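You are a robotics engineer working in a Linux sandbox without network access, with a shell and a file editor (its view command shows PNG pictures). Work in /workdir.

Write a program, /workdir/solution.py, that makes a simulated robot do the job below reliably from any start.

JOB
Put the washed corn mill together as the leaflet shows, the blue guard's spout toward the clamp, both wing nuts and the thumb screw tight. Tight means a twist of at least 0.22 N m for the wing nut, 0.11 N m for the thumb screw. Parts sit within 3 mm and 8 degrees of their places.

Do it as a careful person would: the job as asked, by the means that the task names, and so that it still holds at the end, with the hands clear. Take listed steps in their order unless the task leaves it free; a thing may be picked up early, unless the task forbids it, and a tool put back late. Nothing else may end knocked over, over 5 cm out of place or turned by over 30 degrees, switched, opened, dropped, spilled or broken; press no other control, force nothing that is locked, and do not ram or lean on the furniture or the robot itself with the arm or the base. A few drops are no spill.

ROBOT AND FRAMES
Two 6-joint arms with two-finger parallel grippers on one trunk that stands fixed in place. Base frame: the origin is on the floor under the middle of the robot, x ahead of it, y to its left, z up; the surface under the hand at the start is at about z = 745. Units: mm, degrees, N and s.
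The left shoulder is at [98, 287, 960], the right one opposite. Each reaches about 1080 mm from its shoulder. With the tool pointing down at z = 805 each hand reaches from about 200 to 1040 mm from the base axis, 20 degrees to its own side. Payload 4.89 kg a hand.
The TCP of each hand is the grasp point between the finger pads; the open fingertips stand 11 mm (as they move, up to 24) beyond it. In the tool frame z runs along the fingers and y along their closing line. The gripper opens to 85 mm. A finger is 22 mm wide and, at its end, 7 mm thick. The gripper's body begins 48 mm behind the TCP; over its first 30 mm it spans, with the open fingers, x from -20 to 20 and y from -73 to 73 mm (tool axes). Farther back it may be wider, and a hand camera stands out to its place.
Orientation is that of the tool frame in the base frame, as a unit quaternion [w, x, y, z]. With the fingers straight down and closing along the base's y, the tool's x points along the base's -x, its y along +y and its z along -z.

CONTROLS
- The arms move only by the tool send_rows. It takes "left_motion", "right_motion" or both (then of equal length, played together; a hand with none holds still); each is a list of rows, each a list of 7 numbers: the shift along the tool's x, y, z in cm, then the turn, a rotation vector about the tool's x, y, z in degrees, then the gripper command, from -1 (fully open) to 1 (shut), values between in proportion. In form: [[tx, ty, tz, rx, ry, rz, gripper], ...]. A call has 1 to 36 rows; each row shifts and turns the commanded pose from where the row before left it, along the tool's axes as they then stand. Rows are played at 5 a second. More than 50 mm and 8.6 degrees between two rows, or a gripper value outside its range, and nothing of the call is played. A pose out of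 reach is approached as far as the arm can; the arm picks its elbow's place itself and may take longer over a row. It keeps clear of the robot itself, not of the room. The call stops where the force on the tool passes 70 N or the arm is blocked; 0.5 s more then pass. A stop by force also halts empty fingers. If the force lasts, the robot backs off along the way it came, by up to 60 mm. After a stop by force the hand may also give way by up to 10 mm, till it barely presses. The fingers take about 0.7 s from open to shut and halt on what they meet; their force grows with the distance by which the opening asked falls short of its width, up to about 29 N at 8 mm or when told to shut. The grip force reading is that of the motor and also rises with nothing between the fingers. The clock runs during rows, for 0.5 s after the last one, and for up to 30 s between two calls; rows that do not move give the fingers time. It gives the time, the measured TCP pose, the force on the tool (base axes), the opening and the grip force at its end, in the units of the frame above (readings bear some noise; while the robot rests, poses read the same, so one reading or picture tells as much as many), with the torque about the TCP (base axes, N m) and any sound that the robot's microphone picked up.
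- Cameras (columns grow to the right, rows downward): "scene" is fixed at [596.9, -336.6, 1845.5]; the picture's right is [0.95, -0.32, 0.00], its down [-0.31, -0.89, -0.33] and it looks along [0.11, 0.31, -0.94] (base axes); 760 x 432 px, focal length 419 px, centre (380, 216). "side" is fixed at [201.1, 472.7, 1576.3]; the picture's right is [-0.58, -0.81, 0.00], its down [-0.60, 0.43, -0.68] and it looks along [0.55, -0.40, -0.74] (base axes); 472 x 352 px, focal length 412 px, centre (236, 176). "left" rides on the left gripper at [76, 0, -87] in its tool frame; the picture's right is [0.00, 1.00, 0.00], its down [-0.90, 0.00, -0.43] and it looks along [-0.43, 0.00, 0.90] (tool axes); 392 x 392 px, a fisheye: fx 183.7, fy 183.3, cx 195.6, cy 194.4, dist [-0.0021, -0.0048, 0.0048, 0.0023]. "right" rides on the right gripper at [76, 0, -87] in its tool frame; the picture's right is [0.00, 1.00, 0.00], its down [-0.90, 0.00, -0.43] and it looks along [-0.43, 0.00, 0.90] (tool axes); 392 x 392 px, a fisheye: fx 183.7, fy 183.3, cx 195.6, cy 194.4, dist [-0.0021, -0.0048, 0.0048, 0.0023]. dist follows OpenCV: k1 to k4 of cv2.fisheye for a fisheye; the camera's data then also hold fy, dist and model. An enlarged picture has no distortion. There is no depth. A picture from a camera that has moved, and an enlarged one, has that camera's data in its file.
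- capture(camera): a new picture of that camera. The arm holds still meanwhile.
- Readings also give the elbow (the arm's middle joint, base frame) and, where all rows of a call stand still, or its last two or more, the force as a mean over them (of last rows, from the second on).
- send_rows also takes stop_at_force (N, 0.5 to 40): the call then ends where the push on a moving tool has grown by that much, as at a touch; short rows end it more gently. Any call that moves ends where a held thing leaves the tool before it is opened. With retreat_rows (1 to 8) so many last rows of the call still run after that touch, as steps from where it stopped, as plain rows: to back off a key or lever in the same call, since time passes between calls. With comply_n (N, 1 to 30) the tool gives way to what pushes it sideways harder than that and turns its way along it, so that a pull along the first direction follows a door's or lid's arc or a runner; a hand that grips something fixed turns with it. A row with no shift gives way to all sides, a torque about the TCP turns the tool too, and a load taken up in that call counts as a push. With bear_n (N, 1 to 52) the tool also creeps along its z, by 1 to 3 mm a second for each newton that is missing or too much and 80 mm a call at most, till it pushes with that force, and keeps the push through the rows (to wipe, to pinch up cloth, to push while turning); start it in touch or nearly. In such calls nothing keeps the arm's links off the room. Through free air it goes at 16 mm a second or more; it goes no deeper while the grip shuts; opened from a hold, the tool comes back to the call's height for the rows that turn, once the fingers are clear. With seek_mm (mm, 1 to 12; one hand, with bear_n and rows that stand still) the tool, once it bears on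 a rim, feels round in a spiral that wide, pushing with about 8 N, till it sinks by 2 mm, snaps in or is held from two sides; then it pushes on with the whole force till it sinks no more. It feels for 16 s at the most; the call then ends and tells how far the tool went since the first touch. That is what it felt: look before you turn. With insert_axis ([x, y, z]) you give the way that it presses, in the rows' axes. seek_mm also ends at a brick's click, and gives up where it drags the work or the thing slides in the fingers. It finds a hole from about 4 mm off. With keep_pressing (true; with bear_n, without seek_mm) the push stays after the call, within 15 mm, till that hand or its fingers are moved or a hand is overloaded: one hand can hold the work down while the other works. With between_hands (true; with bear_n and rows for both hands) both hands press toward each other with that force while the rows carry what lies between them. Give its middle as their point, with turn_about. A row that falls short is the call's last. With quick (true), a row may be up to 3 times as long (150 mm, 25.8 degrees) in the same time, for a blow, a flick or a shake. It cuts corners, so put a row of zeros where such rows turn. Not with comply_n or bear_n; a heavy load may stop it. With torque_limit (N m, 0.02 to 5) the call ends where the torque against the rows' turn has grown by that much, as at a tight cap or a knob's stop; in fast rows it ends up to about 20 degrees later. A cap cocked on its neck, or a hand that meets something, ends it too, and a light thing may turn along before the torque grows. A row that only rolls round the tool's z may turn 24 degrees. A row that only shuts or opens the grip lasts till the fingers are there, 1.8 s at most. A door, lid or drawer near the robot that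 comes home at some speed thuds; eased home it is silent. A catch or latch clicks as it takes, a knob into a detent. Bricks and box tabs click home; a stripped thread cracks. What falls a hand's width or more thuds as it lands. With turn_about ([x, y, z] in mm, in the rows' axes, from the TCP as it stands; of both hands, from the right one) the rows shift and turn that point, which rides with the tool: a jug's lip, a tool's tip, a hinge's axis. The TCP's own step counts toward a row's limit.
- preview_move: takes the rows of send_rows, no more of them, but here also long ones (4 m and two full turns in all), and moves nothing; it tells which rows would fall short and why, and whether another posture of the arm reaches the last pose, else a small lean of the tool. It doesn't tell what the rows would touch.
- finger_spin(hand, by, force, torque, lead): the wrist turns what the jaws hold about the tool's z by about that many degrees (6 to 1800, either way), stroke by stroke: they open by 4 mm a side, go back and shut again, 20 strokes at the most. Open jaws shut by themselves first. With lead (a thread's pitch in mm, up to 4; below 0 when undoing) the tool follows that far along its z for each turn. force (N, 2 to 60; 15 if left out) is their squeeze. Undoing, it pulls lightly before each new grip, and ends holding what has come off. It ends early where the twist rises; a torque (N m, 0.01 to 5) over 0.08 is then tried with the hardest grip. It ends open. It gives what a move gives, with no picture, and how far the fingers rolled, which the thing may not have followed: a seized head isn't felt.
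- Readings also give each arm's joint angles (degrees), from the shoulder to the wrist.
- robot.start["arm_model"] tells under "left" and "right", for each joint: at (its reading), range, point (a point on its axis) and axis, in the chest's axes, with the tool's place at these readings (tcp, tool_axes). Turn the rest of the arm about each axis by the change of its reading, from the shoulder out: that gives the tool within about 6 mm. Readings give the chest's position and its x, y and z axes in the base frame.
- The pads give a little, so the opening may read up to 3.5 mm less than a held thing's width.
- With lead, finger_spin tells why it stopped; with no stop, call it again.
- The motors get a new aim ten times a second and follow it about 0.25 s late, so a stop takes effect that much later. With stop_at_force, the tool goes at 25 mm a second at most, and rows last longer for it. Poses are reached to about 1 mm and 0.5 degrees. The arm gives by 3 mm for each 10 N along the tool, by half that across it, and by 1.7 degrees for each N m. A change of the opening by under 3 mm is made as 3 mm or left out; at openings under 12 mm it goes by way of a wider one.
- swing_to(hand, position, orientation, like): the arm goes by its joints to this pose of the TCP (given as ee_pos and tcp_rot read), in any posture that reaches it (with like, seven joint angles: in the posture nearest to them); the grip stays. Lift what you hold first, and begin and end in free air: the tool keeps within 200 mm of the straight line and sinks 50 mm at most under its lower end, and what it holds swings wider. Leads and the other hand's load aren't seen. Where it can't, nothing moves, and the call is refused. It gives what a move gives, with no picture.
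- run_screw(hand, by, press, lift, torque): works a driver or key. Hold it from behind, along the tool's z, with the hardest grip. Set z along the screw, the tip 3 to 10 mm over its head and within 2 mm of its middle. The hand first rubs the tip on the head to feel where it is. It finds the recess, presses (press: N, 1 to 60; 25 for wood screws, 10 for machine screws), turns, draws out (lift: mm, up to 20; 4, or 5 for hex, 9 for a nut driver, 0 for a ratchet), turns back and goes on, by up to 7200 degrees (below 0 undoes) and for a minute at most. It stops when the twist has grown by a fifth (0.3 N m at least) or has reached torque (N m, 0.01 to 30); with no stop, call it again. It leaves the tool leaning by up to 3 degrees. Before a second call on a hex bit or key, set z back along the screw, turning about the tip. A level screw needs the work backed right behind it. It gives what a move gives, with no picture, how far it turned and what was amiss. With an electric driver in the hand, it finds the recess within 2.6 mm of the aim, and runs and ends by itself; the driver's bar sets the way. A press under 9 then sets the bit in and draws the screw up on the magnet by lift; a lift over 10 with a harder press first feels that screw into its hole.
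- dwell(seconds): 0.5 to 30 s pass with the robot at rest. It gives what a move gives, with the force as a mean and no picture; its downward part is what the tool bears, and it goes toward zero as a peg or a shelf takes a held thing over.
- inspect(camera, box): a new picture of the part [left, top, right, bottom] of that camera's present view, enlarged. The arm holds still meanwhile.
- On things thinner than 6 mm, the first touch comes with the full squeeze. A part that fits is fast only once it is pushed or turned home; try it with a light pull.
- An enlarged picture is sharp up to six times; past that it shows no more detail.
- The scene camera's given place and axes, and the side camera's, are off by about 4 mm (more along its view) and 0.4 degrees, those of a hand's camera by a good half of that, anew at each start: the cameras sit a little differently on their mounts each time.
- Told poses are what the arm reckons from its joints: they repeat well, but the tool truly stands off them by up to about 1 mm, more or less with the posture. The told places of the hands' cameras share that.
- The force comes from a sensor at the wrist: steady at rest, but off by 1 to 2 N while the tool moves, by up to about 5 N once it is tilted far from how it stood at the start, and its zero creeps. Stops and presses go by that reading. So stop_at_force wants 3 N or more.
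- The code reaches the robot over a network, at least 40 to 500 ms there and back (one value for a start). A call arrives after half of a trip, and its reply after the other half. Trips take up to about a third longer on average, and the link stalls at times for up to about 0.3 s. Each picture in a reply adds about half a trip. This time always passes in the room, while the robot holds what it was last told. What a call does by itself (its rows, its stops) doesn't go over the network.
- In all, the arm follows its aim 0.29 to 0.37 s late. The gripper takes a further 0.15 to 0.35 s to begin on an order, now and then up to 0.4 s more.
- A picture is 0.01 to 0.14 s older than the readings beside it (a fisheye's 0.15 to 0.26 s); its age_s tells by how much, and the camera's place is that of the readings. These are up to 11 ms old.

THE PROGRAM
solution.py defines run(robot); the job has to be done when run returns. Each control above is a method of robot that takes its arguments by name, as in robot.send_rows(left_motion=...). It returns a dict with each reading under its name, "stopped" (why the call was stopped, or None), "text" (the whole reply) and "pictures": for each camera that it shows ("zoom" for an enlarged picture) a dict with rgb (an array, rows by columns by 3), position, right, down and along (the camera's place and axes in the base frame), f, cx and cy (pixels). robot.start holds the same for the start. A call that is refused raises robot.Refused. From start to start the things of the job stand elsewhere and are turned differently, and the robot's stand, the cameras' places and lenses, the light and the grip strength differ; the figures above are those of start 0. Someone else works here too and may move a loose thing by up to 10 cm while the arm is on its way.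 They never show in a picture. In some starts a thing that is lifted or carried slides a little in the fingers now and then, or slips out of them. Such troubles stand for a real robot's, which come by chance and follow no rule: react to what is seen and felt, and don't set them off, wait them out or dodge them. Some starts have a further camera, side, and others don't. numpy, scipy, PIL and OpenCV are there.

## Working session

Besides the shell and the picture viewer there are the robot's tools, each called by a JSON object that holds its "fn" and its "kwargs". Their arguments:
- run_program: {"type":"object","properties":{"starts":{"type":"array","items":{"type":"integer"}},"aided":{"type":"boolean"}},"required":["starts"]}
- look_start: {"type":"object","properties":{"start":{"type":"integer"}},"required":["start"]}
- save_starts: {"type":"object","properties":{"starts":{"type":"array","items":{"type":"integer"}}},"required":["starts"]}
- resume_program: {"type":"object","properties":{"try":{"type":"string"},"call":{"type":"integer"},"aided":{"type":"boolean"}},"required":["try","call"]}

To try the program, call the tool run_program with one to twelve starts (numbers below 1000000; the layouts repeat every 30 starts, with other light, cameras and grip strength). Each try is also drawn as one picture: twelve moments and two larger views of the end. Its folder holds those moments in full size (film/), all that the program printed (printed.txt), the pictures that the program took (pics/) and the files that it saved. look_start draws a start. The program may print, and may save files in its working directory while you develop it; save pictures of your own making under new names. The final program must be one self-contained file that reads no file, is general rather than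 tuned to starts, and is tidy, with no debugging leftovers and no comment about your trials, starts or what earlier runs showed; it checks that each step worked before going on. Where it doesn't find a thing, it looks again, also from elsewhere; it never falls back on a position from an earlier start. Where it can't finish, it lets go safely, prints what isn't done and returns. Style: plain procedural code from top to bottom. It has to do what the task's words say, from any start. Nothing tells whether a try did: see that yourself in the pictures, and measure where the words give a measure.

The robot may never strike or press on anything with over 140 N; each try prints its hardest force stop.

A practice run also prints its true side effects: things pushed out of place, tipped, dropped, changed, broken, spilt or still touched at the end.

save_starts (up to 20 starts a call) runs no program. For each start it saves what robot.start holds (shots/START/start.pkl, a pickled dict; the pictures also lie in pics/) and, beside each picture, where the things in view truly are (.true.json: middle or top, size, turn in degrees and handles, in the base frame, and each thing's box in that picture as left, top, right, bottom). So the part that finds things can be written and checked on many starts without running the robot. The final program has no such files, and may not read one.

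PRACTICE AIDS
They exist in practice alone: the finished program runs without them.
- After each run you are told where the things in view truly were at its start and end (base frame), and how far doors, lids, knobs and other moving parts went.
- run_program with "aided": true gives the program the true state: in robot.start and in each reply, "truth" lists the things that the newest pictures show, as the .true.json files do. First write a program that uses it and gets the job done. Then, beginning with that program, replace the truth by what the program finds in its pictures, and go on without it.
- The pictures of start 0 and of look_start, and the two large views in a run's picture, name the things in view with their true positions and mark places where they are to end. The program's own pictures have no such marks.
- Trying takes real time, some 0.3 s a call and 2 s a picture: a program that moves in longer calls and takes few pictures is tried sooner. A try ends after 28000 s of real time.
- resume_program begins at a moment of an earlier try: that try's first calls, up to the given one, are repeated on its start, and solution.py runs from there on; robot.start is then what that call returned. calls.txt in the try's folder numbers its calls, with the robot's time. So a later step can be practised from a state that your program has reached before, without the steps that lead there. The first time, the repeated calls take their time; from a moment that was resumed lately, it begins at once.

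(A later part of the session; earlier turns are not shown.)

```bash
cd /workdir && cat src/50_look.py src/60_handle.py tools/x_aid.py tmp/e3lib.py tmp/e3.py tools/build.py tools/mock.py tools/dev.py tools/truth.py
```

```text
# ---------------------------------------------------------------- looking

FLAT = np.eye(6)[:, [0, 1, 2, 5]]


def middle_of(thing):
    return carry(thing["pose"], thing["model"]["middle"])


def tilt_of(T):
    return angle(T[..., :3, 2], Z)


def picture(hand, point, size):
    """An enlarged picture, size mm across, of a place from where the hand is."""
    tool, lens, load = tool_of(hand), STATE["fisheye"][hand], held_by(hand)
    ray = carry(inv(tool @ STATE["lens"][hand]), point)
    half = np.clip(np.arctan2(size / 2, np.linalg.norm(ray)) * lens["f"], 32, 130)
    middle = unit(ray[:2]) * np.radians(angle(ray, Z)) * lens["f"] + (lens["cx"], lens["cy"])
    middle = np.clip(middle, half, np.array(lens["rgb"].shape[1::-1]) - half - 1)
    reply = STATE["robot"].inspect(camera=hand, box=[int(v) for v in (*(middle - half), *(middle + half))])
    return dict(make_view(reply["pictures"]["zoom"], hand), load=load, fingers=(tool, opening_of(hand)),
                carried=np.zeros((0, 3)) if load is None else placed(load, "hull"))


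def covered(views, thing):
    """The views, with all else that is known to stand near the thing as cover."""
    others = [t for t in STATE["things"] if t["pose"] is not None and not t["hand"]
              and not any(t is piece for piece in thing.get("pieces", [thing]))]
    near = [placed(t, "hull") for t in others if np.linalg.norm(middle_of(t) - middle_of(thing))
            < t["model"]["radius"] + thing["model"]["radius"] + 120]
    return [dict(v, cover=np.concatenate([*near, v["carried"][:0 if v["load"] is thing else None]]))
            for v in views]


def aimed(hand, eye, target, roll=0.0):
    """Tool pose that puts the camera at eye, with the target well beside the fingers."""
    T = turn(Z, heading(target - shoulder(hand)) + roll) @ DOWN
    T = swing(carry(T, unit(Z - 0.2 * X)), target - eye) @ T
    return pose(eye - carry(T, STATE["lens"][hand][:3, 3])) @ T


def viewpoints(hand, thing, count, facing=None, rolls=(0,)):
    """Tool poses that show a thing well from different sides; the tool keeps its facing where it can."""
    middle, lens = middle_of(thing), STATE["lens"][hand]
    sides = [turn(Z, a)[:3, :3] @ turn(Y, s)[:3, 2] for s, step in ((8, 120), (25, 45), (42, 30))
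             for a in range(0, 360, step)]
    eyes = [middle + (140 + 1.5 * thing["model"]["radius"] + more) * side for side in sides for more in (0, 70)]
    poses = [aimed(hand, eye, middle, roll) for eye in eyes for roll in rolls]
    if facing is not None:
        poses += [pose(eye - facing[:3, :3] @ lens[:3, 3], facing[:3, :3]) for eye in eyes]
    points, others, marks = obstacles(), obstacles(thing.get("pieces", [thing])), placed(thing, "rough")
    others = others[np.linalg.norm(others - middle, axis=1) < 300]
    load = np.zeros((0, 3)) if load_of(hand) is None else load_of(hand)
    options = []
    for T in poses:
        eye = (T @ lens)[:3, 3]
        off_axis = angle(middle - eye, (T @ lens)[:3, 2])
        if off_axis < 38 and slack(hand, T) > 2 and room(hand, T, points) > 14:
            seen = (unhidden(marks, np.concatenate([others, carry(T, load)]), eye, middle, 7.0)
                    & past_fingers(marks, eye, T, opening_of(hand)))
            sight = 1.5 * seen.mean() - np.linalg.norm(eye - middle) / 700 - (off_axis / 70) ** 2
            options.append((T, unit(eye - middle), sight))
    chosen, last = [], tool_of(hand) if facing is None else facing
    for _ in range(min(count, len(options))):
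        def worth(option):
            T, side, sight = option
            apart = min([angle(side, other) for _, other, _ in chosen] + [55]) / 55
            rolled = min([angle(T[:3, 1], other[:3, 1]) for other, _, _ in chosen] + [90]) / 90
            turning = np.linalg.norm(rotvec(inv(last) @ T))
            return sight + 0.7 * apart + (0.7 * rolled if len(rolls) > 1 else -0.2 * turning)
        chosen.append(max(options, key=worth))
    return [T for T, _, _ in chosen]


def look_at(hand, thing, count=2, facing=None, rolls=(0,), spare=30):
    """Pictures of a thing from several sides."""
    spots, views = viewpoints(hand, thing, count, facing, rolls), []
    while spots:
        here = joints(hand, tool_of(hand))
        T = spots.pop(int(np.argmin([np.abs(joints(hand, T) - here).max() for T in spots])))
        if travel(hand, T):
            views.append(picture(hand, middle_of(thing), 2 * thing["model"]["radius"] + spare))
    return views


def patch(pieces, point, radius):
    """What lies of some things within a radius of a point, as one thing."""
    def gather(key, near):
        return np.concatenate([t["model"][key][near(t)] @ t["pose"][:3, :3].T for t in pieces])

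    def within(key, reach):
        return np.concatenate([p[np.linalg.norm(p - point, axis=1) < reach] for p in (placed(t, key) for t in pieces)])

    def near(t):
        return np.linalg.norm(placed(t, "at") - point, axis=1) < radius

    model = dict({key: gather(key, near) for key in ("along", "n1", "n2")}, at=within("at", radius),
                 sharp=np.concatenate([t["model"]["sharp"][near(t)] for t in pieces]), step=1.0, middle=point,
                 radius=radius, skin=within("skin", radius + 50), rough=within("rough", radius))
    return dict(model=model, pose=np.eye(4), pieces=pieces)


def track(thing, views, reaches=(3, 2, 1.4, 1, 0.7, 0.5, 0.4, 0.3)):
    """The thing's pose near where it is thought to be, and the share of its edges that confirm it."""
    model, views = thing["model"], covered(views, thing)
    T = refine(model, thing["pose"], views, reaches)
    length, share = agreement(model, T, views)
    if tilt_of(T) < 6:
        level = refine(model, about(carry(T, model["middle"]), swing(T[:3, 2], Z)) @ T, views, reaches[-4:], FLAT)
        if agreement(model, level, views)[0] > 0.96 * length:
            T = level
    return T, share


def calibrate(hand, thing):
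    """Measures how the hand's camera really sits, from the finger pads and from views of a thing."""
    views, pads = look_at(hand, thing, 4, rolls=(-100, -50, 0, 50, 100)), []
    for width in (34, OPEN):
        set_fingers(hand, width)
        rest(hand)
        for side in (0, 180):
            T = tool_of(hand) @ turn(Z, side) @ shift(0, opening_of(hand) / 2, finger_tip(opening_of(hand)))
            pads.append((PAD, T, dict(picture(hand, carry(T, (0, 3, -14)), 55), fingers=None), 0))
    thing["pose"], views = track(thing, views)[0], covered(views, thing)
    for reach in (3, 2.5, 2, 1.5, 1, 0.8, 0.6, 0.5, 0.4, 0.4):
        rows, gaps, weights = [], [], []
        for model, T, view, loose in pads + [(thing["model"], thing["pose"], view, 1) for view in views]:
            points, side, offset, merit = edge_offsets(model, T, view, seen_edges(model, T, view), reach)
            camera = camera_of(view)
            local = side @ camera[:3, :3]
            rows.append(np.c_[-local, -np.cross(carry(inv(camera), points), local) / 300,
                              loose * side, loose * np.cross(points - middle_of(thing), side) / 50])
            gaps.append(offset)
            weights.append(merit ** 0.5 * 200 / max(len(merit), 200))
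        move = robust_step(np.concatenate(rows), np.concatenate(gaps), np.concatenate(weights), reach)
        STATE["mount"][hand] = STATE["mount"][hand] @ pose(move[:3]) @ spin(move[3:6] / 300)
        thing["pose"] = pose(move[6:9]) @ about(middle_of(thing), spin(move[9:] / 50)) @ thing["pose"]
# ---------------------------------------------------------------- choosing a grasp

BACK_OFF = 45


def grasps(thing):
    """Ways to pinch a thing as it lies: tool poses in its frame, the widths there, and costs."""
    level = heading(np.cross(thing["pose"][2, :3], Z) + 1e-3 * X)
    pitches = turn(Y, np.arange(-180, 180, 15))
    holds, widths, costs = [], [], []
    for point, headings, width, depths, cost in thing["pinches"]:
        headings = level + np.arange(0, 180, 15) if headings is ANY_WAY else np.array(headings)
        lines = pose(point) @ turn(Z, np.r_[headings, headings + 180] - 90)
        for rank, depth in enumerate(depths):
            some = (lines[:, None] @ pitches @ DOWN @ shift(z=depth - finger_tip(width))).reshape(-1, 4, 4)
            some = some[tilt_of(thing["pose"] @ some) > 110]
            holds.append(some)
            widths += [width] * len(some)
            costs += [cost + 0.3 * rank] * len(some)
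    return np.concatenate(holds), np.array(widths), np.array(costs)


def posture_cost(hand, T, way):
    """Low for a tool that points down, far from joint limits, at T and on its ways to and from there."""
    left = np.min([slack(hand, P) for P in (T, pose(way) @ T, T @ shift(z=-BACK_OFF))], 0)
    cost = (180 - tilt_of(T)) / 30 + 4 / (np.abs(left) + 3) + np.abs(joints(hand, T)[..., 5]) / 250
    return np.where(left > 0, cost, np.inf)


def finger_room(hand, T, width, others, own, way):
    """Best gap for fingers that pinch at T, and how wide they open; way leads the closed hand off."""
    if headroom(T, width) < 0.5:
        return -1, width
    closed = min(clearance(hand, pose(s * way) @ T, width, others) for s in (0, 0.3, 0.6, 1))
    best = -1, width
    for spread in (14, 7):
        wide = min(width + spread, OPEN)
        if best[0] < min(closed, spread / 2) and headroom(T, wide) > 0.5:
            points = np.concatenate([others, own])
            gap = min(clearance(hand, T @ shift(z=-back), wide, points) for back in (0, 9, 25, BACK_OFF))
            best = max(best, (min(closed, gap), wide))
    return best


def plan_move(thing, goals, goal_costs, way, hands=tuple(HANDS), slant=100):
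    """The best hand, grasp and goal for taking a thing to one of some poses, or None.

    way leads from a goal to where the thing is brought in from; slant limits the tool's lean there."""
    holds, widths, costs = grasps(thing)
    picks, places = thing["pose"] @ holds, goals @ holds[:, None]
    total = np.array([(costs + posture_cost(hand, picks, 30 * Z))[:, None] + 1.5 * posture_cost(hand, places, way)
                      + goal_costs + np.abs(joints(hand, places)[..., 5] - joints(hand, picks)[:, None, 5]) / 300
                      for hand in hands])
    total[:, 180 - tilt_of(places) > slant] = np.inf
    known, clouds, best = {}, {}, None

    def fingers_at(hand, T, width, part, way):
        spot = carry(T, (0, 0, finger_tip(width) - 10))
        key, cell = (hand, width, T.round(1).tobytes()), (spot / 15).round().tobytes()
        if key not in known:
            if cell not in clouds:
                clouds[cell] = obstacles([thing], spot)
            own = carry(part, thing["model"]["hull"])
            own = np.concatenate([own[np.linalg.norm(own - spot, axis=1) < 48], carry(part, thing["model"]["rough"])])
            known[key] = finger_room(hand, T, width, clouds[cell], own, way)
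        return known[key]

    for h, i, j in zip(*np.unravel_index(np.argsort(total, None), total.shape)):
        if total[h, i, j] >= (np.inf if best is None else best["cost"] - 0.5):
            break
        gap, wide = fingers_at(hands[h], picks[i], widths[i], thing["pose"], 30 * Z)
        if gap > 0.4:
            gap_there, wide_there = fingers_at(hands[h], places[i, j], widths[i], goals[j], way)
            cost = total[h, i, j] + 3 / (gap + 0.5) + 1 / (max(gap_there, 0) + 1)
            if gap_there > 0.2 and (best is None or cost < best["cost"]):
                best = dict(hand=hands[h], hold=holds[i], width=widths[i], wide=wide, goal=goals[j],
                            wide_there=wide_there, cost=cost)
    return best


def alike(thing, T):
    """All poses in which a thing looks and fits as it does at T."""
    poses = T @ turn(Z, np.arange(thing["fold"]) * 360 / thing["fold"])
    if thing["two_sided"]:
        poses = np.concatenate([poses, poses @ about(thing["model"]["middle"], turn(X, 180))])
    return poses
# ---- practice harness
import pickle, time
np.set_printoptions(precision=2, suppress=True, linewidth=200)
STATE = {}
NAMES={'mill body':'body','auger':'auger','ring burr':'ring burr','hub burr':'hub burr','meal guard':'guard','thrust ring':'thrust ring','mill spring':'spring','thrust cup':'cup','spacer sleeve':'sleeve','mill yoke':'yoke','fibre washer':'washer','wing nut':'wing nut','mill hopper':'hopper'}
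def show(T): return '%s yaw %.1f tilt %.1f'%(T[:3,3],heading(T[:3,0]),tilt_of(T))
def rd(h,tag=''):
    r=STATE['now'];print('   %.1f'%r['time'],tag,r[h+'_ee_pos'],'F',r[h+'_ft_force'],'M',r[h+'_wrist_torque'],'open',r[h+'_opening'],r[h+'_gripper_force'],'|',r['stopped'] or '')
def txt(): print('      TEXT',' / '.join(l for l in STATE['now']['text'].split('\n') if not l.startswith(('left_','right_','chest','time'))))
def begin(robot):
    s=robot.start
    STATE.update(robot=Counted(robot),now=s,mount={h:np.eye(4) for h in HANDS},parked=set(),things=[],grip={h:-1.0 for h in HANDS},fisheye={h:s['pictures'][h] for h in HANDS})
    STATE['aim']={h:tool_of(h) for h in HANDS}
    STATE['lens']={h:inv(tool_of(h))@make_view(s['pictures'][h],h)['told'] for h in HANDS}
    for t in s['truth']:
        if t['name'] in NAMES:
            k=KINDS[NAMES[t['name']]];R=turn(Z,t['yaw'])
            if t['name']=='mill hopper':R=turn(X,91)
            if t['name']=='auger' and t['tilt']>45:R=turn(Z,t['yaw']-90)@turn(Y,90)
            STATE['things'].append(dict(k,name=NAMES[t['name']],hand=None,pose=pose(t['centre'])@R@pose(-k['model']['middle'])))
    w=max([t for t in STATE['things'] if t['name']=='washer'],key=lambda t:t['pose'][1,3])
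    B=STATE['bench']=pose([w['pose'][0,3]+110,w['pose'][1,3]-270,754])
    STATE['furniture']=[dict(model=m,pose=p,hand=None) for m,p in ((FIXTURES,B),(TRAY,B),(LEAFLET,B@shift(185,-25,-9)))]
def get(name,k=0): return [t for t in STATE['things'] if t['name']==name][k]
def snap(tag,views,things):
    ims=[]
    for v in views:
        im=v['rgb'].copy()
        for t in things:
            w=covered([v],t)[0];k=seen_edges(t['model'],t['pose'],w)
            if len(k):
                P,_,_,m=edge_offsets(t['model'],t['pose'],w,k,.3)
                for p,mm in zip(project(w,P)[::2],m[::2]): cv2.circle(im,(int(round(p[0]*16)),int(round(p[1]*16))),9,(0,255,0) if mm>.4 else (0,255,255),-1,cv2.LINE_AA,4)
        cv2.putText(im,tag,(3,12),0,.4,(255,255,0),1);ims.append(im)
    STATE['n']=STATE.get('n',0)+1
    if ims: cv2.imwrite('snap%03d.png'%STATE['n'],np.hstack(ims)[...,::-1])
class Counted:
    def __init__(s,robot,n=0): s.robot=robot;s.n=n;s.start=robot.start;s.Refused=robot.Refused
    def __getattr__(s,k):
        f=getattr(s.robot,k)
        def call(**a): s.n+=1;s.last=k;return f(**a)
        return call
def checkpoint(name):
    R=STATE['robot']
    if R.last=='inspect': rest('left',1)
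    S={k:v for k,v in STATE.items() if k not in('robot','now','furniture','things')}
    S['things']=[{a:b for a,b in t.items() if a not in KINDS['body']} for t in STATE['things']];S['furn']=[t['pose'] for t in STATE['furniture']];S['calls']=R.n
    S['fisheye']={h:dict(v,rgb=np.zeros(v['rgb'].shape[:2]+(0,))) for h,v in S['fisheye'].items()}
    pickle.dump(S,open('cp_%s.pkl'%name,'wb'));print('CHECKPOINT',name,'call',R.n,'t',STATE['now']['time'])
def restore(robot):
    import base64
    S=pickle.loads(base64.b64decode(SAVED));STATE.update(S,robot=Counted(robot,S['calls']),now=robot.start)
    STATE['things']=[dict(KINDS[t['name']],**t) for t in S['things']]
    STATE['furniture']=[dict(model=m,pose=p,hand=None) for m,p in zip((FIXTURES,TRAY,LEAFLET),S['furn'])]
def close_look(thing,h,facing,count=2):
    V=look_at(h,thing,count,facing=facing);T,share=track(thing,V)
    if share<.45:
        T,share=max([track(dict(thing,pose=pose(d)@thing['pose']@turn(Z,a),pieces=[thing]),V) for d,a in RETRY(thing)],key=lambda r:r[1])
    print(thing['name'],'was',show(thing['pose']),'now',show(T),'share %.2f'%share,len(V));thing['pose']=T;snap(thing['name'],V,[thing]);return V
def RETRY(t):
    s=unit(np.cross(t['pose'][:3,2],Z));return [(s*d,a) for d in range(-28,29,4) for a in ((0,90,180,270) if t['name']=='auger' else (0,))]
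def pick(thing,plan):
    h=plan['hand'];G=thing['pose']@plan['hold']
    set_fingers(h,plan['wide']);assert travel(h,G@shift(z=-45));glide(h,G@shift(z=-12));glide(h,G,stop_at_force=10);rd(h,'down')
    set_fingers(h,0);rd(h,'shut');E=inv(G)@tool_of(h);print('      err',E[:3,3])
    thing['grip']=shift(-E[0,3],0,-E[2,3])@inv(plan['hold']);thing['hand']=h
    glide(h,shift(z=30)@STATE['aim'][h]);rd(h,'lifted')
def fitted(): return [t for t in STATE['things'] if t.get('fitted')]
def in_hand(thing):
    h=thing['hand'];v=picture(h,middle_of(thing),2*thing['model']['radius']+25);V=covered([v],thing);R=tool_of(h)[:3,:3];m=thing['model'];out=[]
    for tag,free in (('xy',np.r_[R[:,:2],np.zeros((3,2))]),('xy+pitch',np.c_[np.r_[R[:,:2],np.zeros((3,2))],np.r_[0,0,0,R[:,1]]]),('xz+pitch',np.c_[np.r_[R[:,::2],np.zeros((3,2))],np.r_[0,0,0,R[:,1]]]),('all',np.eye(6))):
        T=refine(m,thing['pose'],V,(3,2,1.4,1,.7,.5,.4,.3),free);out.append(T)
        print('    in hand',tag,(carry(T,m['middle'])-middle_of(thing))@R,np.degrees(rotvec(T@inv(thing['pose'])))@R,'%.0f %.2f'%agreement(m,T,V))
    thing['grip']=inv(tool_of(h))@out[1];thing['pose']=out[1];snap('held',[v],[thing])
def put(thing,seat,lead,focus,radius,base=None,slant=100,hands=tuple(HANDS),let=True):
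    print('=====',thing['name'],STATE['now']['time']);t0=time.process_time()
    way=seat()[:3,2]*(lead+12)
    p=plan_move(thing,alike(thing,seat()),0,way,hands,slant);h=p['hand']
    set_fingers(h,OPEN);close_look(thing,h,thing['pose']@p['hold']);p=plan_move(thing,alike(thing,seat()),0,way,(h,),slant)
    print('  plan',h,'pick',show(thing['pose']@p['hold']),'place',show(p['goal']@p['hold']),p['wide'],p['wide_there'],'cost %.1f cpu %.1f'%(p['cost'],time.process_time()-t0))
    var=inv(seat())@p['goal'];pick(thing,p)
    hover=lambda up:pose(seat()[:3,2]*up)@seat()@var@inv(thing['grip'])
    P=patch(fitted(),carry(get('body')['pose'],focus),radius);V=look_at(h,P,2,hover(lead+12),spare=10)
    in_hand(thing)
    assert travel(h,hover(lead+12));V.append(picture(h,middle_of(P),2*radius+10))
    W=covered(V,P);D=refine(P['model'],P['pose'],W,(3,2,1.4,1,.7,.5,.4,.3),FLAT if radius>60 else np.eye(6)[:,:3]);print('  assembly moved',carry(D,middle_of(P))-middle_of(P),'%.2f'%heading(D[:3,0]),'%.0f %.2f'%agreement(P['model'],D,W))
    for t in fitted(): t['pose']=D@t['pose']
    P['pose']=D;snap('target',V,[P])
    if base: T,s=track(base,V);print('  base',show(inv(get('body')['pose'])@base['pose']),'->',show(inv(get('body')['pose'])@T),'%.2f'%s);base['pose']=T
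    rel=lambda:'rel '+show(inv(seat()@var)@thing['pose'])
    glide(h,hover(lead+4));rd(h,rel())
    ok=glide(h,hover(-1.5),3,stop_at_force=7);rd(h,rel())
    STATE['last']=(h,hover,rel,p)
    if let: letgo(thing)
def letgo(thing):
    h,hover,rel,p=STATE['last']
    set_fingers(h,p['wide_there']);thing['hand']=None;thing['fitted']=True;glide(h,STATE['aim'][h]@shift(z=-45))
    close_look(thing,h,tool_of(h));print('  RESULT',rel(),'in body',show(inv(get('body')['pose'])@thing['pose']))
B=lambda *a:get('body')['pose']@shift(*a)
def run(robot):
    begin(robot)
    STATE['things'].append(dict(KINDS['thumb screw'],name='thumb screw',hand=None,pose=pose([929.7,-443,767])@turn(Z,28)@turn(Y,106)@turn(Z,90)))
    h='right';body=get('body')
    for h,n in (('left','guard'),('right','body')):
        calibrate(h,get(n));M=STATE['mount'][h];print(h,M[:3,3],np.degrees(rotvec(M)))
    p=plan_move(body,np.array([pose([765,-50,754])@turn(Z,-90)]),0,15*Z,('right',))
    close_look(body,h,body['pose']@p['hold']);pick(body,p)
    G=p['goal']@inv(body['grip']);glide(h,shift(z=15)@G,20);glide(h,shift(z=-1)@G,4);rd(h,'down');set_fingers(h,40);body['hand']=None;glide(h,STATE['aim'][h]@shift(z=-90))
    close_look(body,h,tool_of(h));body['fitted']=True
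    a=get('auger');a['pose']=pose([821,-254.1,768.6])@turn(Z,70.3)@turn(Y,90)@turn(Z,90);set_fingers(h,OPEN);close_look(a,h,None)
    checkpoint('auger')
    put(a,lambda:B(0,0,4),88,(0,0,87),40,let=False)
    checkpoint('auger_in')
import sys,glob,base64,pickle
args=sys.argv[1:];tail=''
for a in [a for a in args if a.endswith('.pkl')]:
    args.remove(a);b=open(a,'rb').read();tail='\nSAVED=%r\n'%base64.b64encode(b);print('resume at call',pickle.loads(b)['calls'])
files=sorted(glob.glob('/workdir/src/*.py'))+args
open('/workdir/solution.py','w').write('\n\n'.join(open(f).read() for f in files)+tail)
from dev import *
import glob,os
def world(extra=('tools/x_aid.py',)):
    g={}
    for f in sorted(glob.glob('/workdir/src/*.py'))+['/workdir/'+e for e in extra]: exec(compile(open(f).read(),f,'exec'),g)
    return g
class Mock:
    Refused=Exception
    def __init__(s,g,start):
        from truth import truth
        s.g=g;s.start=pickle.load(open(f'/workdir/shots/{start}/start.pkl','rb'));s.start['truth']=truth(start);s.r=dict(s.start)
    def send_rows(s,**k):
        g=s.g;R=g['Rotation'];r=s.r=dict(s.r,stopped=None)
        for h in g['HANDS']:
            if h+'_motion' in k:
                w,x,y,z=r[h+'_tcp_rot'];T=g['pose'](r[h+'_ee_pos'],R.from_quat([x,y,z,w]).as_matrix())
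                for row in k[h+'_motion']:
                    assert np.linalg.norm(row[:3])<=5 and (np.linalg.norm(row[3:6])<=8.6 or (np.linalg.norm(row[:5])<1e-3 and abs(row[5])<=24)),row
                    T=T@g['pose'](np.array(row[:3])*10)@g['spin'](np.radians(row[3:6]));r['time']+=.2
                x,y,z,w=R.from_matrix(T[:3,:3]).as_quat();r[h+'_tcp_rot']=[w,x,y,z];r[h+'_ee_pos']=list(T[:3,3]);r[h+'_opening']=42.6*(1-row[6])
        r['time']+=.7;return r
import sys,pickle,json,glob,time
sys.path.insert(0,'/workdir/tools')
from pk import sheet
def load(*names):
    g={}
    for n in names: exec(compile(open(f'/workdir/src/{n}').read(),n,'exec'),g)
    return g
import numpy as np, cv2
from PIL import Image
def pic_file(f):
    p=json.load(open(f.replace('.png','.json')));p['rgb']=np.array(Image.open(f).convert('RGB'));return p
def draw(g,model,T,view,im=None,scale=2,reach=.3):
    if im is None: im=cv2.resize(view['rgb'],None,fx=scale,fy=scale,interpolation=cv2.INTER_CUBIC)
    k=g['seen_edges'](model,T,view)
    if len(k):
        P,_,_,m=g['edge_offsets'](model,T,view,k,reach)
        for p,mm in zip((g['project'](view,P)+.5)*scale-.5,m):
            cv2.circle(im,(int(round(p[0]*16)),int(round(p[1]*16))),int(10*scale),(0,255,0) if mm>.4 else (0,255,255),-1,cv2.LINE_AA,4)
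    return im
import pickle,json,glob,sys
import numpy as np
def truth(s):
    out={}
    for f in sorted(glob.glob(f'/workdir/shots/{s}/pics/*.true.json')):
        for t in json.load(open(f))['things']:
            out[(t['name'],tuple(t['centre']))]=t
    return list(out.values())
if __name__=='__main__':
    T={s:truth(s) for s in range(20)}
    names=sorted({t['name'] for s in T for t in T[s]})
    for n in names:
        print(n)
        for s in T:
            for t in T[s]:
                if t['name']==n: print('  ',s,[int(c) for c in t['centre']],[int(c) for c in t['size']],int(t['yaw']),t['tilt'],[int(c) for c in t['foot_top_z']], {k:v for k,v in t.items() if k not in('name','centre','size','yaw','tilt','foot_top_z','box')} or '')
```

View /workdir/start0/pics/000_scene.png

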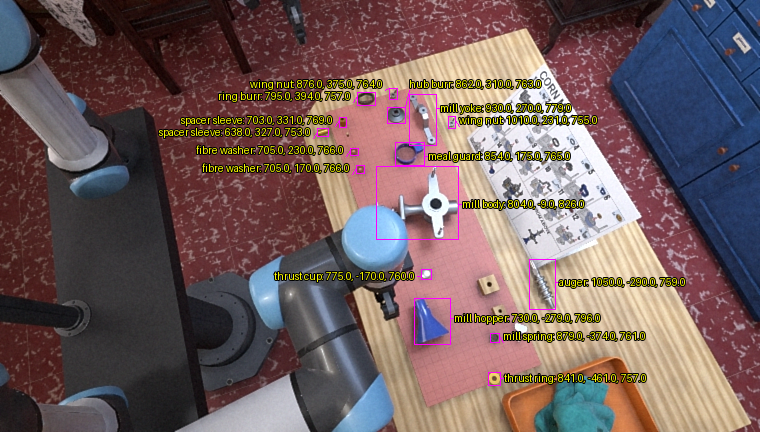

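```bash
cd /workdir && ls runs runs/010_start16 runs/010_start16/pics | head -80; cat runs/010_start16/printed.txt; ls tmp | head -100
```

```text
runs:
002_start0
003_start0
004_start0
005_start16
005_start2
005_start5
006_start16
006_start9
007_start16
008_start16
009_start16
010_start16

runs/010_start16:
calls.txt
cp_auger.pkl
film
film.png
pics
printed.txt
snap001.png
snap002.png
snap003.png
solution.py

runs/010_start16/pics:
000_left.json
000_left.png
000_right.json
000_right.png
000_scene.json
000_scene.png
000_side.json
000_side.png
004_zoom.json
004_zoom.png
006_zoom.json
006_zoom.png
009_zoom.json
009_zoom.png
011_zoom.json
011_zoom.png
015_zoom.json
015_zoom.png
016_zoom.json
016_zoom.png
019_zoom.json
019_zoom.png
020_zoom.json
020_zoom.png
024_zoom.json
024_zoom.png
027_zoom.json
027_zoom.png
029_zoom.json
029_zoom.png
032_zoom.json
032_zoom.png
035_zoom.json
035_zoom.png
036_zoom.json
036_zoom.png
040_zoom.json
040_zoom.png
041_zoom.json
041_zoom.png
044_zoom.json
044_zoom.png
046_zoom.json
046_zoom.png
061_zoom.json
061_zoom.png
064_zoom.json
064_zoom.png
067_zoom.json
067_zoom.png
070_zoom.json
070_zoom.png
left [-0.27  2.09  1.93] [0.34 0.27 0.05]
right [-0.3  -0.94 -0.1 ] [-0.25  0.11 -0.34]
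body was [746.98 -15.52 752.99] yaw -178.2 tilt 0.2 now [747.01 -15.68 754.12] yaw -178.4 tilt 0.0 share 0.66 2
   70.5 down [802.9, -13.8, 819.8] F [0.0, 0.2, 0.8] M [-0.03, 0.0, 0.02] open 40.0 0.0 | 
   72.0 shut [802.9, -13.1, 820.0] F [-0.2, 2.7, 2.0] M [0.03, -0.06, 0.03] open 27.6 24.0 | 
      err [ 0.06  1.01 -1.14]
   73.0 lifted [802.3, -14.6, 846.8] F [-0.3, -0.4, -17.9] M [0.05, -0.23, -0.03] open 25.7 23.6 | 
   77.8 down [765.1, 6.4, 825.9] F [-5.6, -1.8, -2.7] M [-0.04, -0.14, -0.06] open 26.0 23.6 | 
body was [764.32 -49.89 761.  ] yaw -91.0 tilt 0.6 now [764.85 -47.73 753.03] yaw -91.2 tilt 0.0 share 0.65 2
auger was [ 821.  -254.1  768.6] yaw 160.3 tilt 90.0 now [ 797.92 -246.36  768.02] yaw -24.2 tilt 90.4 share 0.46 2
CHECKPOINT auger call 58 t 102.0
===== auger 102.0
Traceback (most recent call last):
  File "solution.py", line 1009, in run
    put(a,lambda:B(0,0,4),88,(0,0,87),40,let=False)
    ~~~^^^^^^^^^^^^^^^^^^^^^^^^^^^^^^^^^^^^^^^^^^^^
  File "solution.py", line 973, in put
    p=plan_move(thing,alike(thing,seat()),0,way,hands,slant);h=p['hand']
                                                               ~^^^^^^^^
TypeError: 'NoneType' object is not subscriptable
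a.png
aug.pkl
b.png
body.pkl
c.png
e1.py
e2.py
e3.py
e3lib.py
mount.pkl
v.py
v2.py
v3.py
v4.py
v5.py
v6.py
v7.py
v8.py
```

```bash
cd /workdir && ./py tools/truth.py | cut -c1-120 | head -330
```

```text
auger
   0 [1050, -290, 759] [30, 30, 134] 179 90 [738, 781] 
   1 [928, -148, 769] [30, 30, 134] -90 90 [754, 784] 
   2 [718, -208, 768] [30, 30, 134] -17 90 [750, 787] 
   3 [870, -189, 769] [30, 30, 134] -3 90 [748, 790] 
   4 [871, -240, 769] [30, 30, 134] 88 90 [750, 789] 
   5 [975, -378, 812] [30, 30, 134] 90 0 [745, 879] 
   6 [1016, -344, 768] [30, 30, 134] 148 90 [750, 787] 
   7 [691, -310, 768] [30, 30, 134] -141 90 [750, 787] 
   8 [952, -363, 769] [30, 30, 134] -135 89 [750, 788] 
   9 [827, -159, 769] [30, 30, 134] 107 90 [753, 785] 
   10 [686, -94, 769] [30, 30, 134] 158 90 [749, 789] 
   11 [980, -543, 812] [30, 30, 134] 22 0 [745, 879] 
   12 [764, -262, 769] [30, 30, 134] 57 90 [750, 788] 
   13 [980, -494, 812] [30, 30, 134] 3 0 [745, 879] 
   14 [723, -152, 769] [30, 30, 134] -103 90 [752, 786] 
   15 [890, -161, 769] [30, 30, 134] -73 90 [751, 787] 
   16 [844, -190, 769] [30, 30, 134] 160 90 [754, 784] 
   17 [998, -458, 812] [30, 30, 134] -60 0 [745, 879] 
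   18 [1010, -370, 812] [30, 30, 134] -151 0 [745, 879] 
   19 [803, -281, 768] [30, 30, 134] 93 90 [750, 787] 
fibre washer
   0 [705, 230, 766] [22, 22, 4] -90 0 [764, 768] 
   0 [705, 170, 766] [22, 22, 4] -90 0 [764, 768] 
   1 [705, 280, 766] [22, 22, 4] -90 0 [764, 768] 
   1 [705, 220, 766] [22, 22, 4] -90 0 [764, 768] 
   2 [705, 180, 766] [22, 22, 4] -90 0 [764, 768] 
   2 [705, 120, 766] [22, 22, 4] -90 0 [764, 768] 
   3 [755, 230, 766] [22, 22, 4] -90 0 [764, 768] 
   3 [755, 170, 766] [22, 22, 4] -90 0 [764, 768] 
   4 [755, 180, 766] [22, 22, 4] -90 0 [764, 768] 
   4 [755, 120, 766] [22, 22, 4] -90 0 [764, 768] 
   5 [705, 180, 766] [22, 22, 4] -90 0 [764, 768] 
   5 [705, 120, 766] [22, 22, 4] -90 0 [764, 768] 
   6 [755, 180, 766] [22, 22, 4] -90 0 [764, 768] 
   6 [755, 120, 766] [22, 22, 4] -90 0 [764, 768] 
   7 [705, 280, 766] [22, 22, 4] -90 0 [764, 768] 
   7 [705, 220, 766] [22, 22, 4] -90 0 [764, 768] 
   8 [705, 280, 766] [22, 22, 4] -90 0 [764, 768] 
   8 [705, 220, 766] [22, 22, 4] -90 0 [764, 768] 
   9 [804, 240, 766] [22, 22, 4] -89 0 [764, 768] 
   9 [805, 180, 766] [22, 22, 4] -89 0 [764, 768] 
   10 [705, 230, 766] [22, 22, 4] -90 0 [764, 768] 
   10 [705, 170, 766] [22, 22, 4] -90 0 [764, 768] 
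   11 [705, 80, 766] [22, 22, 4] -90 0 [764, 768] 
   11 [705, 20, 766] [22, 22, 4] -90 0 [764, 768] 
   12 [705, 180, 766] [22, 22, 4] -90 0 [764, 768] 
   12 [705, 120, 766] [22, 22, 4] -90 0 [764, 768] 
   13 [705, 80, 766] [22, 22, 4] -90 0 [764, 768] 
   13 [705, 20, 766] [22, 22, 4] -90 0 [764, 768] 
   14 [713, 192, 766] [22, 22, 4] -91 0 [764, 768] 
   14 [712, 132, 766] [22, 22, 4] -91 0 [764, 768] 
   15 [705, 230, 766] [22, 22, 4] -90 0 [764, 768] 
   15 [705, 170, 766] [22, 22, 4] -90 0 [764, 768] 
   16 [705, 230, 766] [22, 22, 4] -90 0 [764, 768] 
   16 [705, 170, 766] [22, 22, 4] -90 0 [764, 768] 
   17 [705, 80, 766] [22, 22, 4] -90 0 [764, 768] 
   17 [705, 20, 766] [22, 22, 4] -90 0 [764, 768] 
   18 [709, 193, 766] [22, 22, 4] -90 0 [764, 768] 
   18 [709, 133, 766] [22, 22, 4] -90 0 [764, 768] 
   19 [705, 230, 766] [22, 22, 4] -90 0 [764, 768] 
   19 [705, 170, 766] [22, 22, 4] -90 0 [764, 768] 
hub burr
   0 [862, 310, 763] [54, 54, 19] 92 0 [754, 773] 
   1 [785, 310, 763] [54, 54, 19] -90 0 [754, 773] 
   2 [670, 320, 763] [54, 54, 19] 173 0 [754, 773] 
   3 [835, 260, 763] [54, 54, 19] -90 0 [754, 773] 
   4 [835, 210, 763] [54, 54, 19] -90 0 [754, 773] 
   5 [770, 282, 763] [54, 54, 19] 119 0 [754, 773] 
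   6 [746, 344, 763] [54, 54, 19] -175 19 [744, 781] 
   7 [785, 310, 763] [54, 54, 19] -90 0 [754, 773] 
   8 [785, 310, 763] [54, 54, 19] -90 0 [754, 773] 
   9 [884, 271, 763] [54, 54, 19] -89 0 [754, 773] 
   10 [785, 293, 763] [54, 54, 19] -13 0 [754, 773] 
   11 [833, 135, 763] [54, 54, 19] 101 0 [754, 773] 
   12 [785, 210, 763] [54, 54, 19] -90 0 [754, 773] 
   13 [763, 179, 763] [54, 54, 19] -12 0 [754, 773] 
   14 [793, 221, 763] [54, 54, 19] -91 0 [754, 773] 
   15 [785, 260, 763] [54, 54, 19] -90 0 [754, 773] 
   16 [785, 260, 763] [54, 54, 19] -90 0 [754, 773] 
   17 [785, 110, 763] [54, 54, 19] -90 0 [754, 773] 
   18 [789, 223, 763] [54, 54, 19] -90 0 [754, 773] 
   19 [788, 275, 763] [54, 54, 19] -79 0 [754, 773] 
meal guard
   0 [854, 175, 765] [83, 62, 22] -171 0 [754, 776] 
   1 [815, 223, 765] [83, 62, 22] -6 0 [754, 776] 
   2 [851, 74, 765] [83, 62, 22] 12 0 [754, 776] 
   3 [845, 165, 765] [83, 62, 22] -180 0 [754, 776] 
   4 [876, 90, 765] [83, 62, 22] 2 0 [754, 776] 
   5 [795, 115, 765] [83, 62, 22] 180 0 [754, 776] 
   6 [840, 149, 765] [83, 62, 22] -104 0 [754, 776] 
   7 [830, 185, 765] [83, 62, 22] 81 0 [754, 776] 
   8 [881, 225, 765] [83, 62, 22] 1 0 [754, 776] 
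   9 [896, 177, 765] [83, 62, 22] -179 0 [754, 776] 
   10 [795, 165, 765] [83, 62, 22] -180 0 [754, 776] 
   11 [806, 19, 765] [83, 62, 22] 70 0 [754, 776] 
   12 [795, 115, 765] [83, 62, 22] 180 0 [754, 776] 
   13 [818, 19, 765] [83, 62, 22] 179 0 [754, 776] 
   14 [831, 97, 765] [83, 62, 22] -154 0 [754, 776] 
   15 [795, 165, 765] [83, 62, 22] 180 0 [754, 776] 
   16 [841, 136, 765] [83, 62, 22] -159 0 [754, 776] 
   17 [795, 15, 765] [83, 62, 22] -180 0 [754, 776] 
   18 [799, 127, 765] [83, 62, 22] 180 0 [754, 776] 
   19 [795, 165, 765] [83, 62, 22] 180 0 [754, 776] 
mill body
   0 [804, -9, 826] [212, 178, 144] -15 0 [754, 898] 
   1 [788, -25, 826] [212, 178, 144] -88 0 [754, 898] 
   2 [864, -167, 826] [212, 178, 144] 177 0 [754, 898] 
   3 [782, -22, 826] [212, 178, 144] 67 0 [754, 898] 
   4 [880, -82, 826] [212, 178, 144] 12 0 [754, 898] 
   5 [757, -101, 826] [212, 178, 144] 57 0 [754, 898] 
   6 [865, -52, 826] [212, 178, 144] -90 0 [754, 898] 
   7 [786, -20, 826] [212, 178, 144] 133 0 [754, 898] 
   8 [813, -16, 826] [212, 178, 144] 8 0 [754, 898] 
   9 [836, -21, 826] [212, 178, 144] -1 0 [754, 898] 
   10 [815, -2, 826] [212, 178, 144] -90 0 [754, 898] 
   11 [862, -248, 826] [212, 178, 144] 8 0 [754, 898] 
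   12 [755, -47, 826] [212, 178, 144] 5 0 [754, 898] 
   13 [738, -195, 826] [212, 178, 144] -163 0 [754, 898] 
   14 [860, -74, 826] [212, 178, 144] 89 0 [754, 898] 
   15 [815, -2, 826] [212, 178, 144] -90 0 [754, 898] 
   16 [795, -13, 826] [212, 178, 144] -178 0 [754, 898] 
   17 [855, -204, 826] [212, 178, 144] 110 0 [754, 898] 
   18 [791, -59, 826] [212, 178, 144] -8 0 [754, 898] 
   19 [843, -16, 826] [212, 178, 144] 24 0 [754, 898] 
mill hopper
   0 [730, -279, 796] [83, 83, 96] 90 91 [754, 839] 
   1 [730, -229, 796] [83, 83, 96] 90 91 [754, 839] 
   2 [730, -329, 796] [83, 83, 96] 90 91 [754, 839] 
   3 [780, -279, 796] [83, 83, 96] 90 91 [754, 839] 
   4 [780, -329, 796] [83, 83, 96] 90 91 [754, 839] 
   5 [730, -329, 796] [83, 83, 96] 90 91 [754, 839] 
   6 [780, -329, 796] [83, 83, 96] 90 91 [754, 839] 
   7 [730, -229, 796] [83, 83, 96] 90 91 [754, 839] 
   8 [730, -229, 796] [83, 83, 96] 90 91 [754, 839] 
   9 [837, -269, 796] [83, 83, 96] 91 91 [754, 839] 
   10 [730, -279, 796] [83, 83, 96] 90 91 [754, 839] 
   11 [730, -429, 796] [83, 83, 96] 90 91 [754, 839] 
   12 [730, -329, 796] [83, 83, 96] 90 91 [754, 839] 
   13 [730, -429, 796] [83, 83, 96] 90 91 [754, 839] 
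   14 [730, -318, 796] [83, 83, 96] 89 91 [754, 839] 
   15 [730, -279, 796] [83, 83, 96] 90 91 [754, 839] 
   16 [730, -279, 796] [83, 83, 96] 90 91 [754, 839] 
   17 [730, -429, 796] [83, 83, 96] 90 91 [754, 839] 
   18 [732, -317, 796] [83, 83, 96] 90 91 [754, 839] 
   19 [730, -279, 796] [83, 83, 96] 90 91 [754, 839] 
mill spring
   0 [879, -374, 761] [22, 22, 14] 174 0 [754, 768] 
   1 [783, -315, 761] [22, 22, 14] -83 0 [754, 768] 
   2 [784, -501, 761] [22, 22, 14] 20 0 [754, 768] 
   3 [857, -417, 761] [22, 22, 14] 58 0 [754, 768] 
   4 [868, -397, 761] [22, 22, 14] 52 0 [754, 768] 
   5 [917, -504, 761] [22, 22, 14] -36 0 [754, 768] 
   6 [873, -416, 761] [22, 22, 14] -177 0 [754, 768] 
   7 [836, -312, 761] [22, 22, 14] -74 0 [754, 768] 
   8 [778, -358, 761] [22, 22, 14] -154 0 [754, 768] 
   9 [963, -390, 761] [22, 22, 14] -28 0 [754, 768] 
   10 [760, -427, 761] [22, 22, 14] 153 0 [754, 768] 
   11 [921, -593, 761] [22, 22, 14] -80 0 [754, 768] 
   12 [726, -423, 761] [22, 22, 14] -32 0 [754, 768] 
   13 [897, -514, 761] [22, 22, 14] -42 0 [754, 768] 
   14 [773, -461, 761] [22, 22, 14] -8 0 [754, 768] 
   15 [871, -461, 761] [22, 22, 14] -86 0 [754, 768] 
   16 [856, -422, 761] [22, 22, 14] -164 0 [754, 768] 
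   17 [871, -561, 761] [22, 22, 14] -107 0 [754, 768] 
   18 [747, -450, 761] [22, 22, 14] 71 0 [754, 768] 
   19 [944, -413, 761] [22, 22, 14] 23 0 [754, 768] 
mill yoke
   0 [930, 270, 779] [25, 181, 51] 0 0 [754, 805] 
   1 [958, 384, 779] [25, 181, 51] -156 0 [754, 805] 
   2 [959, 258, 779] [25, 181, 51] -18 0 [754, 805] 
   3 [997, 286, 777] [25, 181, 51] -82 4 [745, 810] 
   4 [980, 220, 779] [25, 181, 51] 0 0 [754, 805] 
   5 [955, 235, 779] [25, 181, 51] 32 0 [754, 805] 
   6 [980, 220, 779] [25, 181, 51] 0 0 [754, 805] 
   7 [968, 354, 777] [25, 181, 51] 106 4 [745, 810] 
   8 [963, 410, 777] [25, 181, 51] 46 4 [745, 810] 
   9 [1048, 377, 779] [25, 181, 51] -13 0 [754, 805] 
   10 [977, 286, 777] [25, 181, 51] 117 4 [745, 810] 
   11 [930, 120, 779] [25, 181, 51] 0 0 [754, 805] 
   12 [962, 285, 779] [25, 181, 51] 171 0 [754, 805] 
   13 [930, 120, 779] [25, 181, 51] 0 0 [754, 805] 
   14 [957, 320, 779] [25, 181, 51] 178 0 [754, 805] 
   15 [926, 305, 779] [25, 181, 51] -9 0 [754, 805] 
   16 [947, 347, 779] [25, 181, 51] -149 0 [754, 805] 
   17 [999, 181, 760] [25, 181, 51] -180 96 [740, 780] 
   18 [973, 287, 777] [25, 181, 51] 11 4 [745, 810] 
   19 [930, 270, 779] [25, 181, 51] 0 0 [754, 805] 
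ring burr
   0 [795, 394, 757] [47, 54, 9] 165 18 [743, 772] 
   1 [799, 449, 756] [47, 54, 9] 34 16 [742, 770] 
   2 [861, 235, 758] [47, 54, 9] 134 0 [754, 763] 
   3 [849, 361, 758] [47, 54, 9] -169 0 [754, 763] 
   4 [789, 320, 758] [47, 54, 9] 93 0 [754, 763] 
   5 [678, 316, 758] [47, 54, 9] -155 0 [754, 763] 
   6 [842, 322, 758] [47, 54, 9] -30 0 [754, 763] 
   7 [785, 400, 758] [47, 54, 9] -90 0 [754, 763] 
   8 [738, 381, 758] [47, 54, 9] -99 0 [754, 763] 
   9 [902, 385, 758] [47, 54, 9] -49 0 [754, 763] 
   10 [757, 375, 758] [47, 54, 9] 1 0 [754, 763] 
   11 [756, 217, 758] [47, 54, 9] 174 0 [754, 763] 
   12 [752, 344, 757] [47, 54, 9] -97 19 [744, 770] 
   13 [660, 188, 757] [47, 54, 9] 51 18 [742, 772] 
   14 [795, 311, 758] [47, 54, 9] -91 0 [754, 763] 
   15 [785, 350, 758] [47, 54, 9] -90 0 [754, 763] 
   16 [798, 368, 758] [47, 54, 9] 54 0 [754, 763] 
   17 [762, 184, 758] [47, 54, 9] -124 0 [754, 763] 
   18 [789, 313, 758] [47, 54, 9] -90 0 [754, 763] 
   19 [785, 350, 758] [47, 54, 9] -90 0 [754, 763] 
spacer sleeve
   0 [638, 327, 753] [18, 18, 30] 91 90 [742, 765] 
   0 [703, 331, 769] [18, 18, 30] -115 0 [754, 784] 
   1 [855, 329, 769] [18, 18, 30] 155 0 [754, 784] 
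   1 [801, 376, 769] [18, 18, 30] -38 0 [754, 784] 
   2 [668, 249, 769] [18, 18, 30] -159 0 [754, 784] 
   2 [796, 349, 760] [18, 18, 30] -11 0 [745, 775] 
   3 [742, 360, 769] [18, 18, 30] 87 0 [754, 784] 
   3 [713, 399, 760] [18, 18, 30] -96 0 [745, 775] 
   4 [692, 339, 753] [18, 18, 30] 87 90 [742, 765] 
   4 [923, 349, 760] [18, 18, 30] -13 0 [745, 775] 
   5 [639, 235, 753] [18, 18, 30] 90 90 [742, 765] 
   5 [849, 223, 769] [18, 18, 30] -87 0 [754, 784] 
   6 [779, 273, 769] [18, 18, 30] 8 0 [754, 784] 
   6 [719, -72, 769] [18, 18, 30] 57 0 [754, 784] 
   7 [668, 338, 769] [18, 18, 30] 168 0 [754, 784] 
   7 [676, 391, 769] [18, 18, 30] -83 0 [754, 784] 
   8 [670, 373, 769] [18, 18, 30] 162 0 [754, 784] 
   8 [804, 467, 753] [18, 18, 30] 179 90 [742, 765] 
   9 [828, 398, 769] [18, 18, 30] -30 0 [754, 784] 
   9 [831, 340, 769] [18, 18, 30] 156 0 [754, 784] 
   10 [885, 415, 753] [18, 18, 30] -1 90 [742, 765] 
   10 [688, 411, 753] [18, 18, 30] -3 90 [742, 765] 
   11 [693, 197, 769] [18, 18, 30] -177 0 [754, 784] 
   11 [641, 233, 753] [18, 18, 30] 65 90 [742, 765] 
   12 [854, 330, 769] [18, 18, 30] 168 0 [754, 784] 
   12 [849, 234, 769] [18, 18, 30] 144 0 [754, 784] 
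   13 [808, 270, 753] [18, 18, 30] 9 90 [742, 765] 
   13 [839, 210, 769] [18, 18, 30] -84 0 [754, 784] 
   14 [651, 315, 753] [18, 18, 30] -93 90 [742, 765] 
   14 [689, 263, 769] [18, 18, 30] -137 0 [754, 784] 
   15 [726, 361, 769] [18, 18, 30] -157 0 [754, 784] 
   15 [718, 303, 769] [18, 18, 30] -138 0 [754, 784] 
   16 [735, 289, 769] [18, 18, 30] -1 0 [754, 784] 
   16 [725, 388, 769] [18, 18, 30] -163 0 [754, 784] 
   17 [701, 222, 769] [18, 18, 30] 169 0 [754, 784] 
   17 [823, 227, 769] [18, 18, 30] 115 0 [754, 784] 
   18 [686, 349, 769] [18, 18, 30] -30 0 [754, 784] 
   18 [872, 295, 769] [18, 18, 30] 10 0 [754, 784] 
   19 [643, 342, 753] [18, 18, 30] 90 90 [742, 765] 
   19 [716, 366, 769] [18, 18, 30] 156 0 [754, 784] 
thrust cup
   0 [775, -170, 760] [25, 25, 13] -173 0 [754, 767] 
   1 [836, -166, 760] [25, 25, 13] -36 0 [754, 767] 
   2 [1005, -394, 751] [25, 25, 13] 129 180 [745, 758] 
   3 [951, -213, 760] [25, 25, 13] 140 0 [754, 767] 
   4 [1055, -355, 751] [25, 25, 13] 3 0 [745, 758] 
   5 [939, -243, 760] [25, 25, 13] 30 0 [754, 767] 
   6 [800, -239, 760] [25, 25, 13] -103 0 [754, 767] 
   7 [1034, -293, 751] [25, 25, 13] -175 0 [745, 758] 
   8 [658, -126, 758] [25, 25, 13] -98 44 [742, 774] 
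   9 [1067, -337, 760] [25, 25, 13] 158 0 [754, 767] 
   10 [1023, -309, 751] [25, 25, 13] 34 0 [745, 758] 
   11 [710, -304, 760] [25, 25, 13] 46 0 [754, 767] 
   12 [880, -212, 760] [25, 25, 13] 34 0 [754, 767] 
   13 [1023, -449, 751] [25, 25, 13] 92 0 [745, 758] 
   14 [862, -237, 760] [25, 25, 13] -111 0 [754, 767] 
   15 [693, -180, 760] [25, 25, 13] -78 0 [754, 767] 
   16 [770, -175, 760] [25, 25, 13] -34 0 [754, 767] 
   17 [672, -249, 760] [25, 25, 13] 138 0 [754, 767] 
   18 [898, -226, 760] [25, 25, 13] 10 0 [754, 767] 
   19 [971, -194, 758] [25, 25, 13] -5 38 [745, 771] 
thrust ring
   0 [841, -461, 757] [28, 28, 6] -143 0 [754, 760] 
   1 [763, -397, 757] [28, 28, 6] 23 0 [754, 760] 
   2 [868, -509, 757] [28, 28, 6] 39 0 [754, 760] 
   3 [948, -428, 757] [28, 28, 6] -72 0 [754, 760] 
   4 [882, -471, 757] [28, 28, 6] -157 0 [754, 760] 
   5 [785, -476, 757] [28, 28, 6] 121 0 [754, 760] 
   6 [782, -435, 757] [28, 28, 6] -147 0 [754, 760] 
   7 [821, -414, 757] [28, 28, 6] -106 0 [754, 760] 
   8 [825, -414, 757] [28, 28, 6] -22 0 [754, 760] 
   9 [1017, -357, 757] [28, 28, 6] 140 0 [754, 760] 
   10 [855, -451, 757] [28, 28, 6] -113 0 [754, 760] 
   11 [783, -554, 757] [28, 28, 6] -64 0 [754, 760] 
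   12 [864, -473, 757] [28, 28, 6] -149 0 [754, 760] 
   13 [748, -536, 757] [28, 28, 6] -49 0 [754, 760] 
   14 [872, -469, 757] [28, 28, 6] -30 0 [754, 760] 
   15 [720, -411, 757] [28, 28, 6] 143 0 [754, 760] 
   16 [768, -450, 757] [28, 28, 6] -149 0 [754, 760] 
   17 [784, -555, 757] [28, 28, 6] -105 0 [754, 760] 
   18 [853, -398, 757] [28, 28, 6] 165 0 [754, 760] 
   19 [849, -453, 757] [28, 28, 6] -177 0 [754, 760] 
wing nut
   0 [876, 375, 764] [39, 18, 21] -144 0 [754, 775] 
   0 [1010, 231, 755] [39, 18, 21] 42 0 [745, 766] 
   1 [863, 385, 764] [39, 18, 21] -90 0 [754, 775] 
   1 [885, 174, 764] [39, 18, 21] 75 0 [754, 775] 
   2 [743, 234, 764] [39, 18, 21] 16 0 [754, 775] 
   2 [816, 164, 764] [39, 18, 21] 178 0 [754, 775] 
   3 [915, 367, 764] [39, 18, 21] -55 0 [754, 775] 
   3 [922, 193, 764] [39, 18, 21] 3 0 [754, 775] 
   4 [944, 280, 764] [39, 18, 21] 82 0 [754, 775] 
   4 [923, 174, 764] [39, 18, 21] 176 0 [754, 775] 
   5 [852, 303, 764] [39, 18, 21] -67 0 [754, 775] 
   5 [882, 105, 764] [39, 18, 21] 45 0 [754, 775] 
   6 [919, 232, 764] [39, 18, 21] 79 0 [754, 775] 
   6 [1054, 201, 755] [39, 18, 21] -163 0 [745, 766] 
   7 [895, 450, 759] [39, 18, 21] -88 44 [738, 781] 
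   7 [867, 265, 764] [39, 18, 21] 28 0 [754, 775] 
   8 [856, 311, 764] [39, 18, 21] -120 0 [754, 775] 
   8 [1004, 257, 755] [39, 18, 21] -102 0 [745, 766] 
   9 [961, 348, 764] [39, 18, 21] -89 0 [754, 775] 
   9 [940, 244, 764] [39, 18, 21] 76 0 [754, 775] 
   10 [813, 372, 764] [39, 18, 21] -1 0 [754, 775] 
   10 [922, 146, 764] [39, 18, 21] 95 0 [754, 775] 
   11 [855, 250, 759] [39, 18, 21] -72 41 [737, 781] 
   11 [883, 31, 764] [39, 18, 21] 121 0 [754, 775] 
   12 [723, 252, 764] [39, 18, 21] 19 0 [754, 775] 
   12 [904, 92, 764] [39, 18, 21] -15 0 [754, 775] 
   13 [870, 154, 764] [39, 18, 21] 109 0 [754, 775] 
   13 [1043, 80, 755] [39, 18, 21] 27 0 [745, 766] 
   14 [862, 223, 764] [39, 18, 21] -74 0 [754, 775] 
   14 [955, 121, 764] [39, 18, 21] -7 0 [754, 775] 
   15 [840, 415, 752] [39, 18, 21] 1 122 [739, 766] 
   15 [955, 123, 764] [39, 18, 21] 127 0 [754, 775] 
   16 [863, 335, 764] [39, 18, 21] -90 0 [754, 775] 
   16 [863, 250, 764] [39, 18, 21] -90 0 [754, 775] 
   17 [869, 235, 764] [39, 18, 21] 127 0 [754, 775] 
   17 [882, 32, 764] [39, 18, 21] 150 0 [754, 775] 
   18 [865, 345, 764] [39, 18, 21] 154 0 [754, 775] 
```

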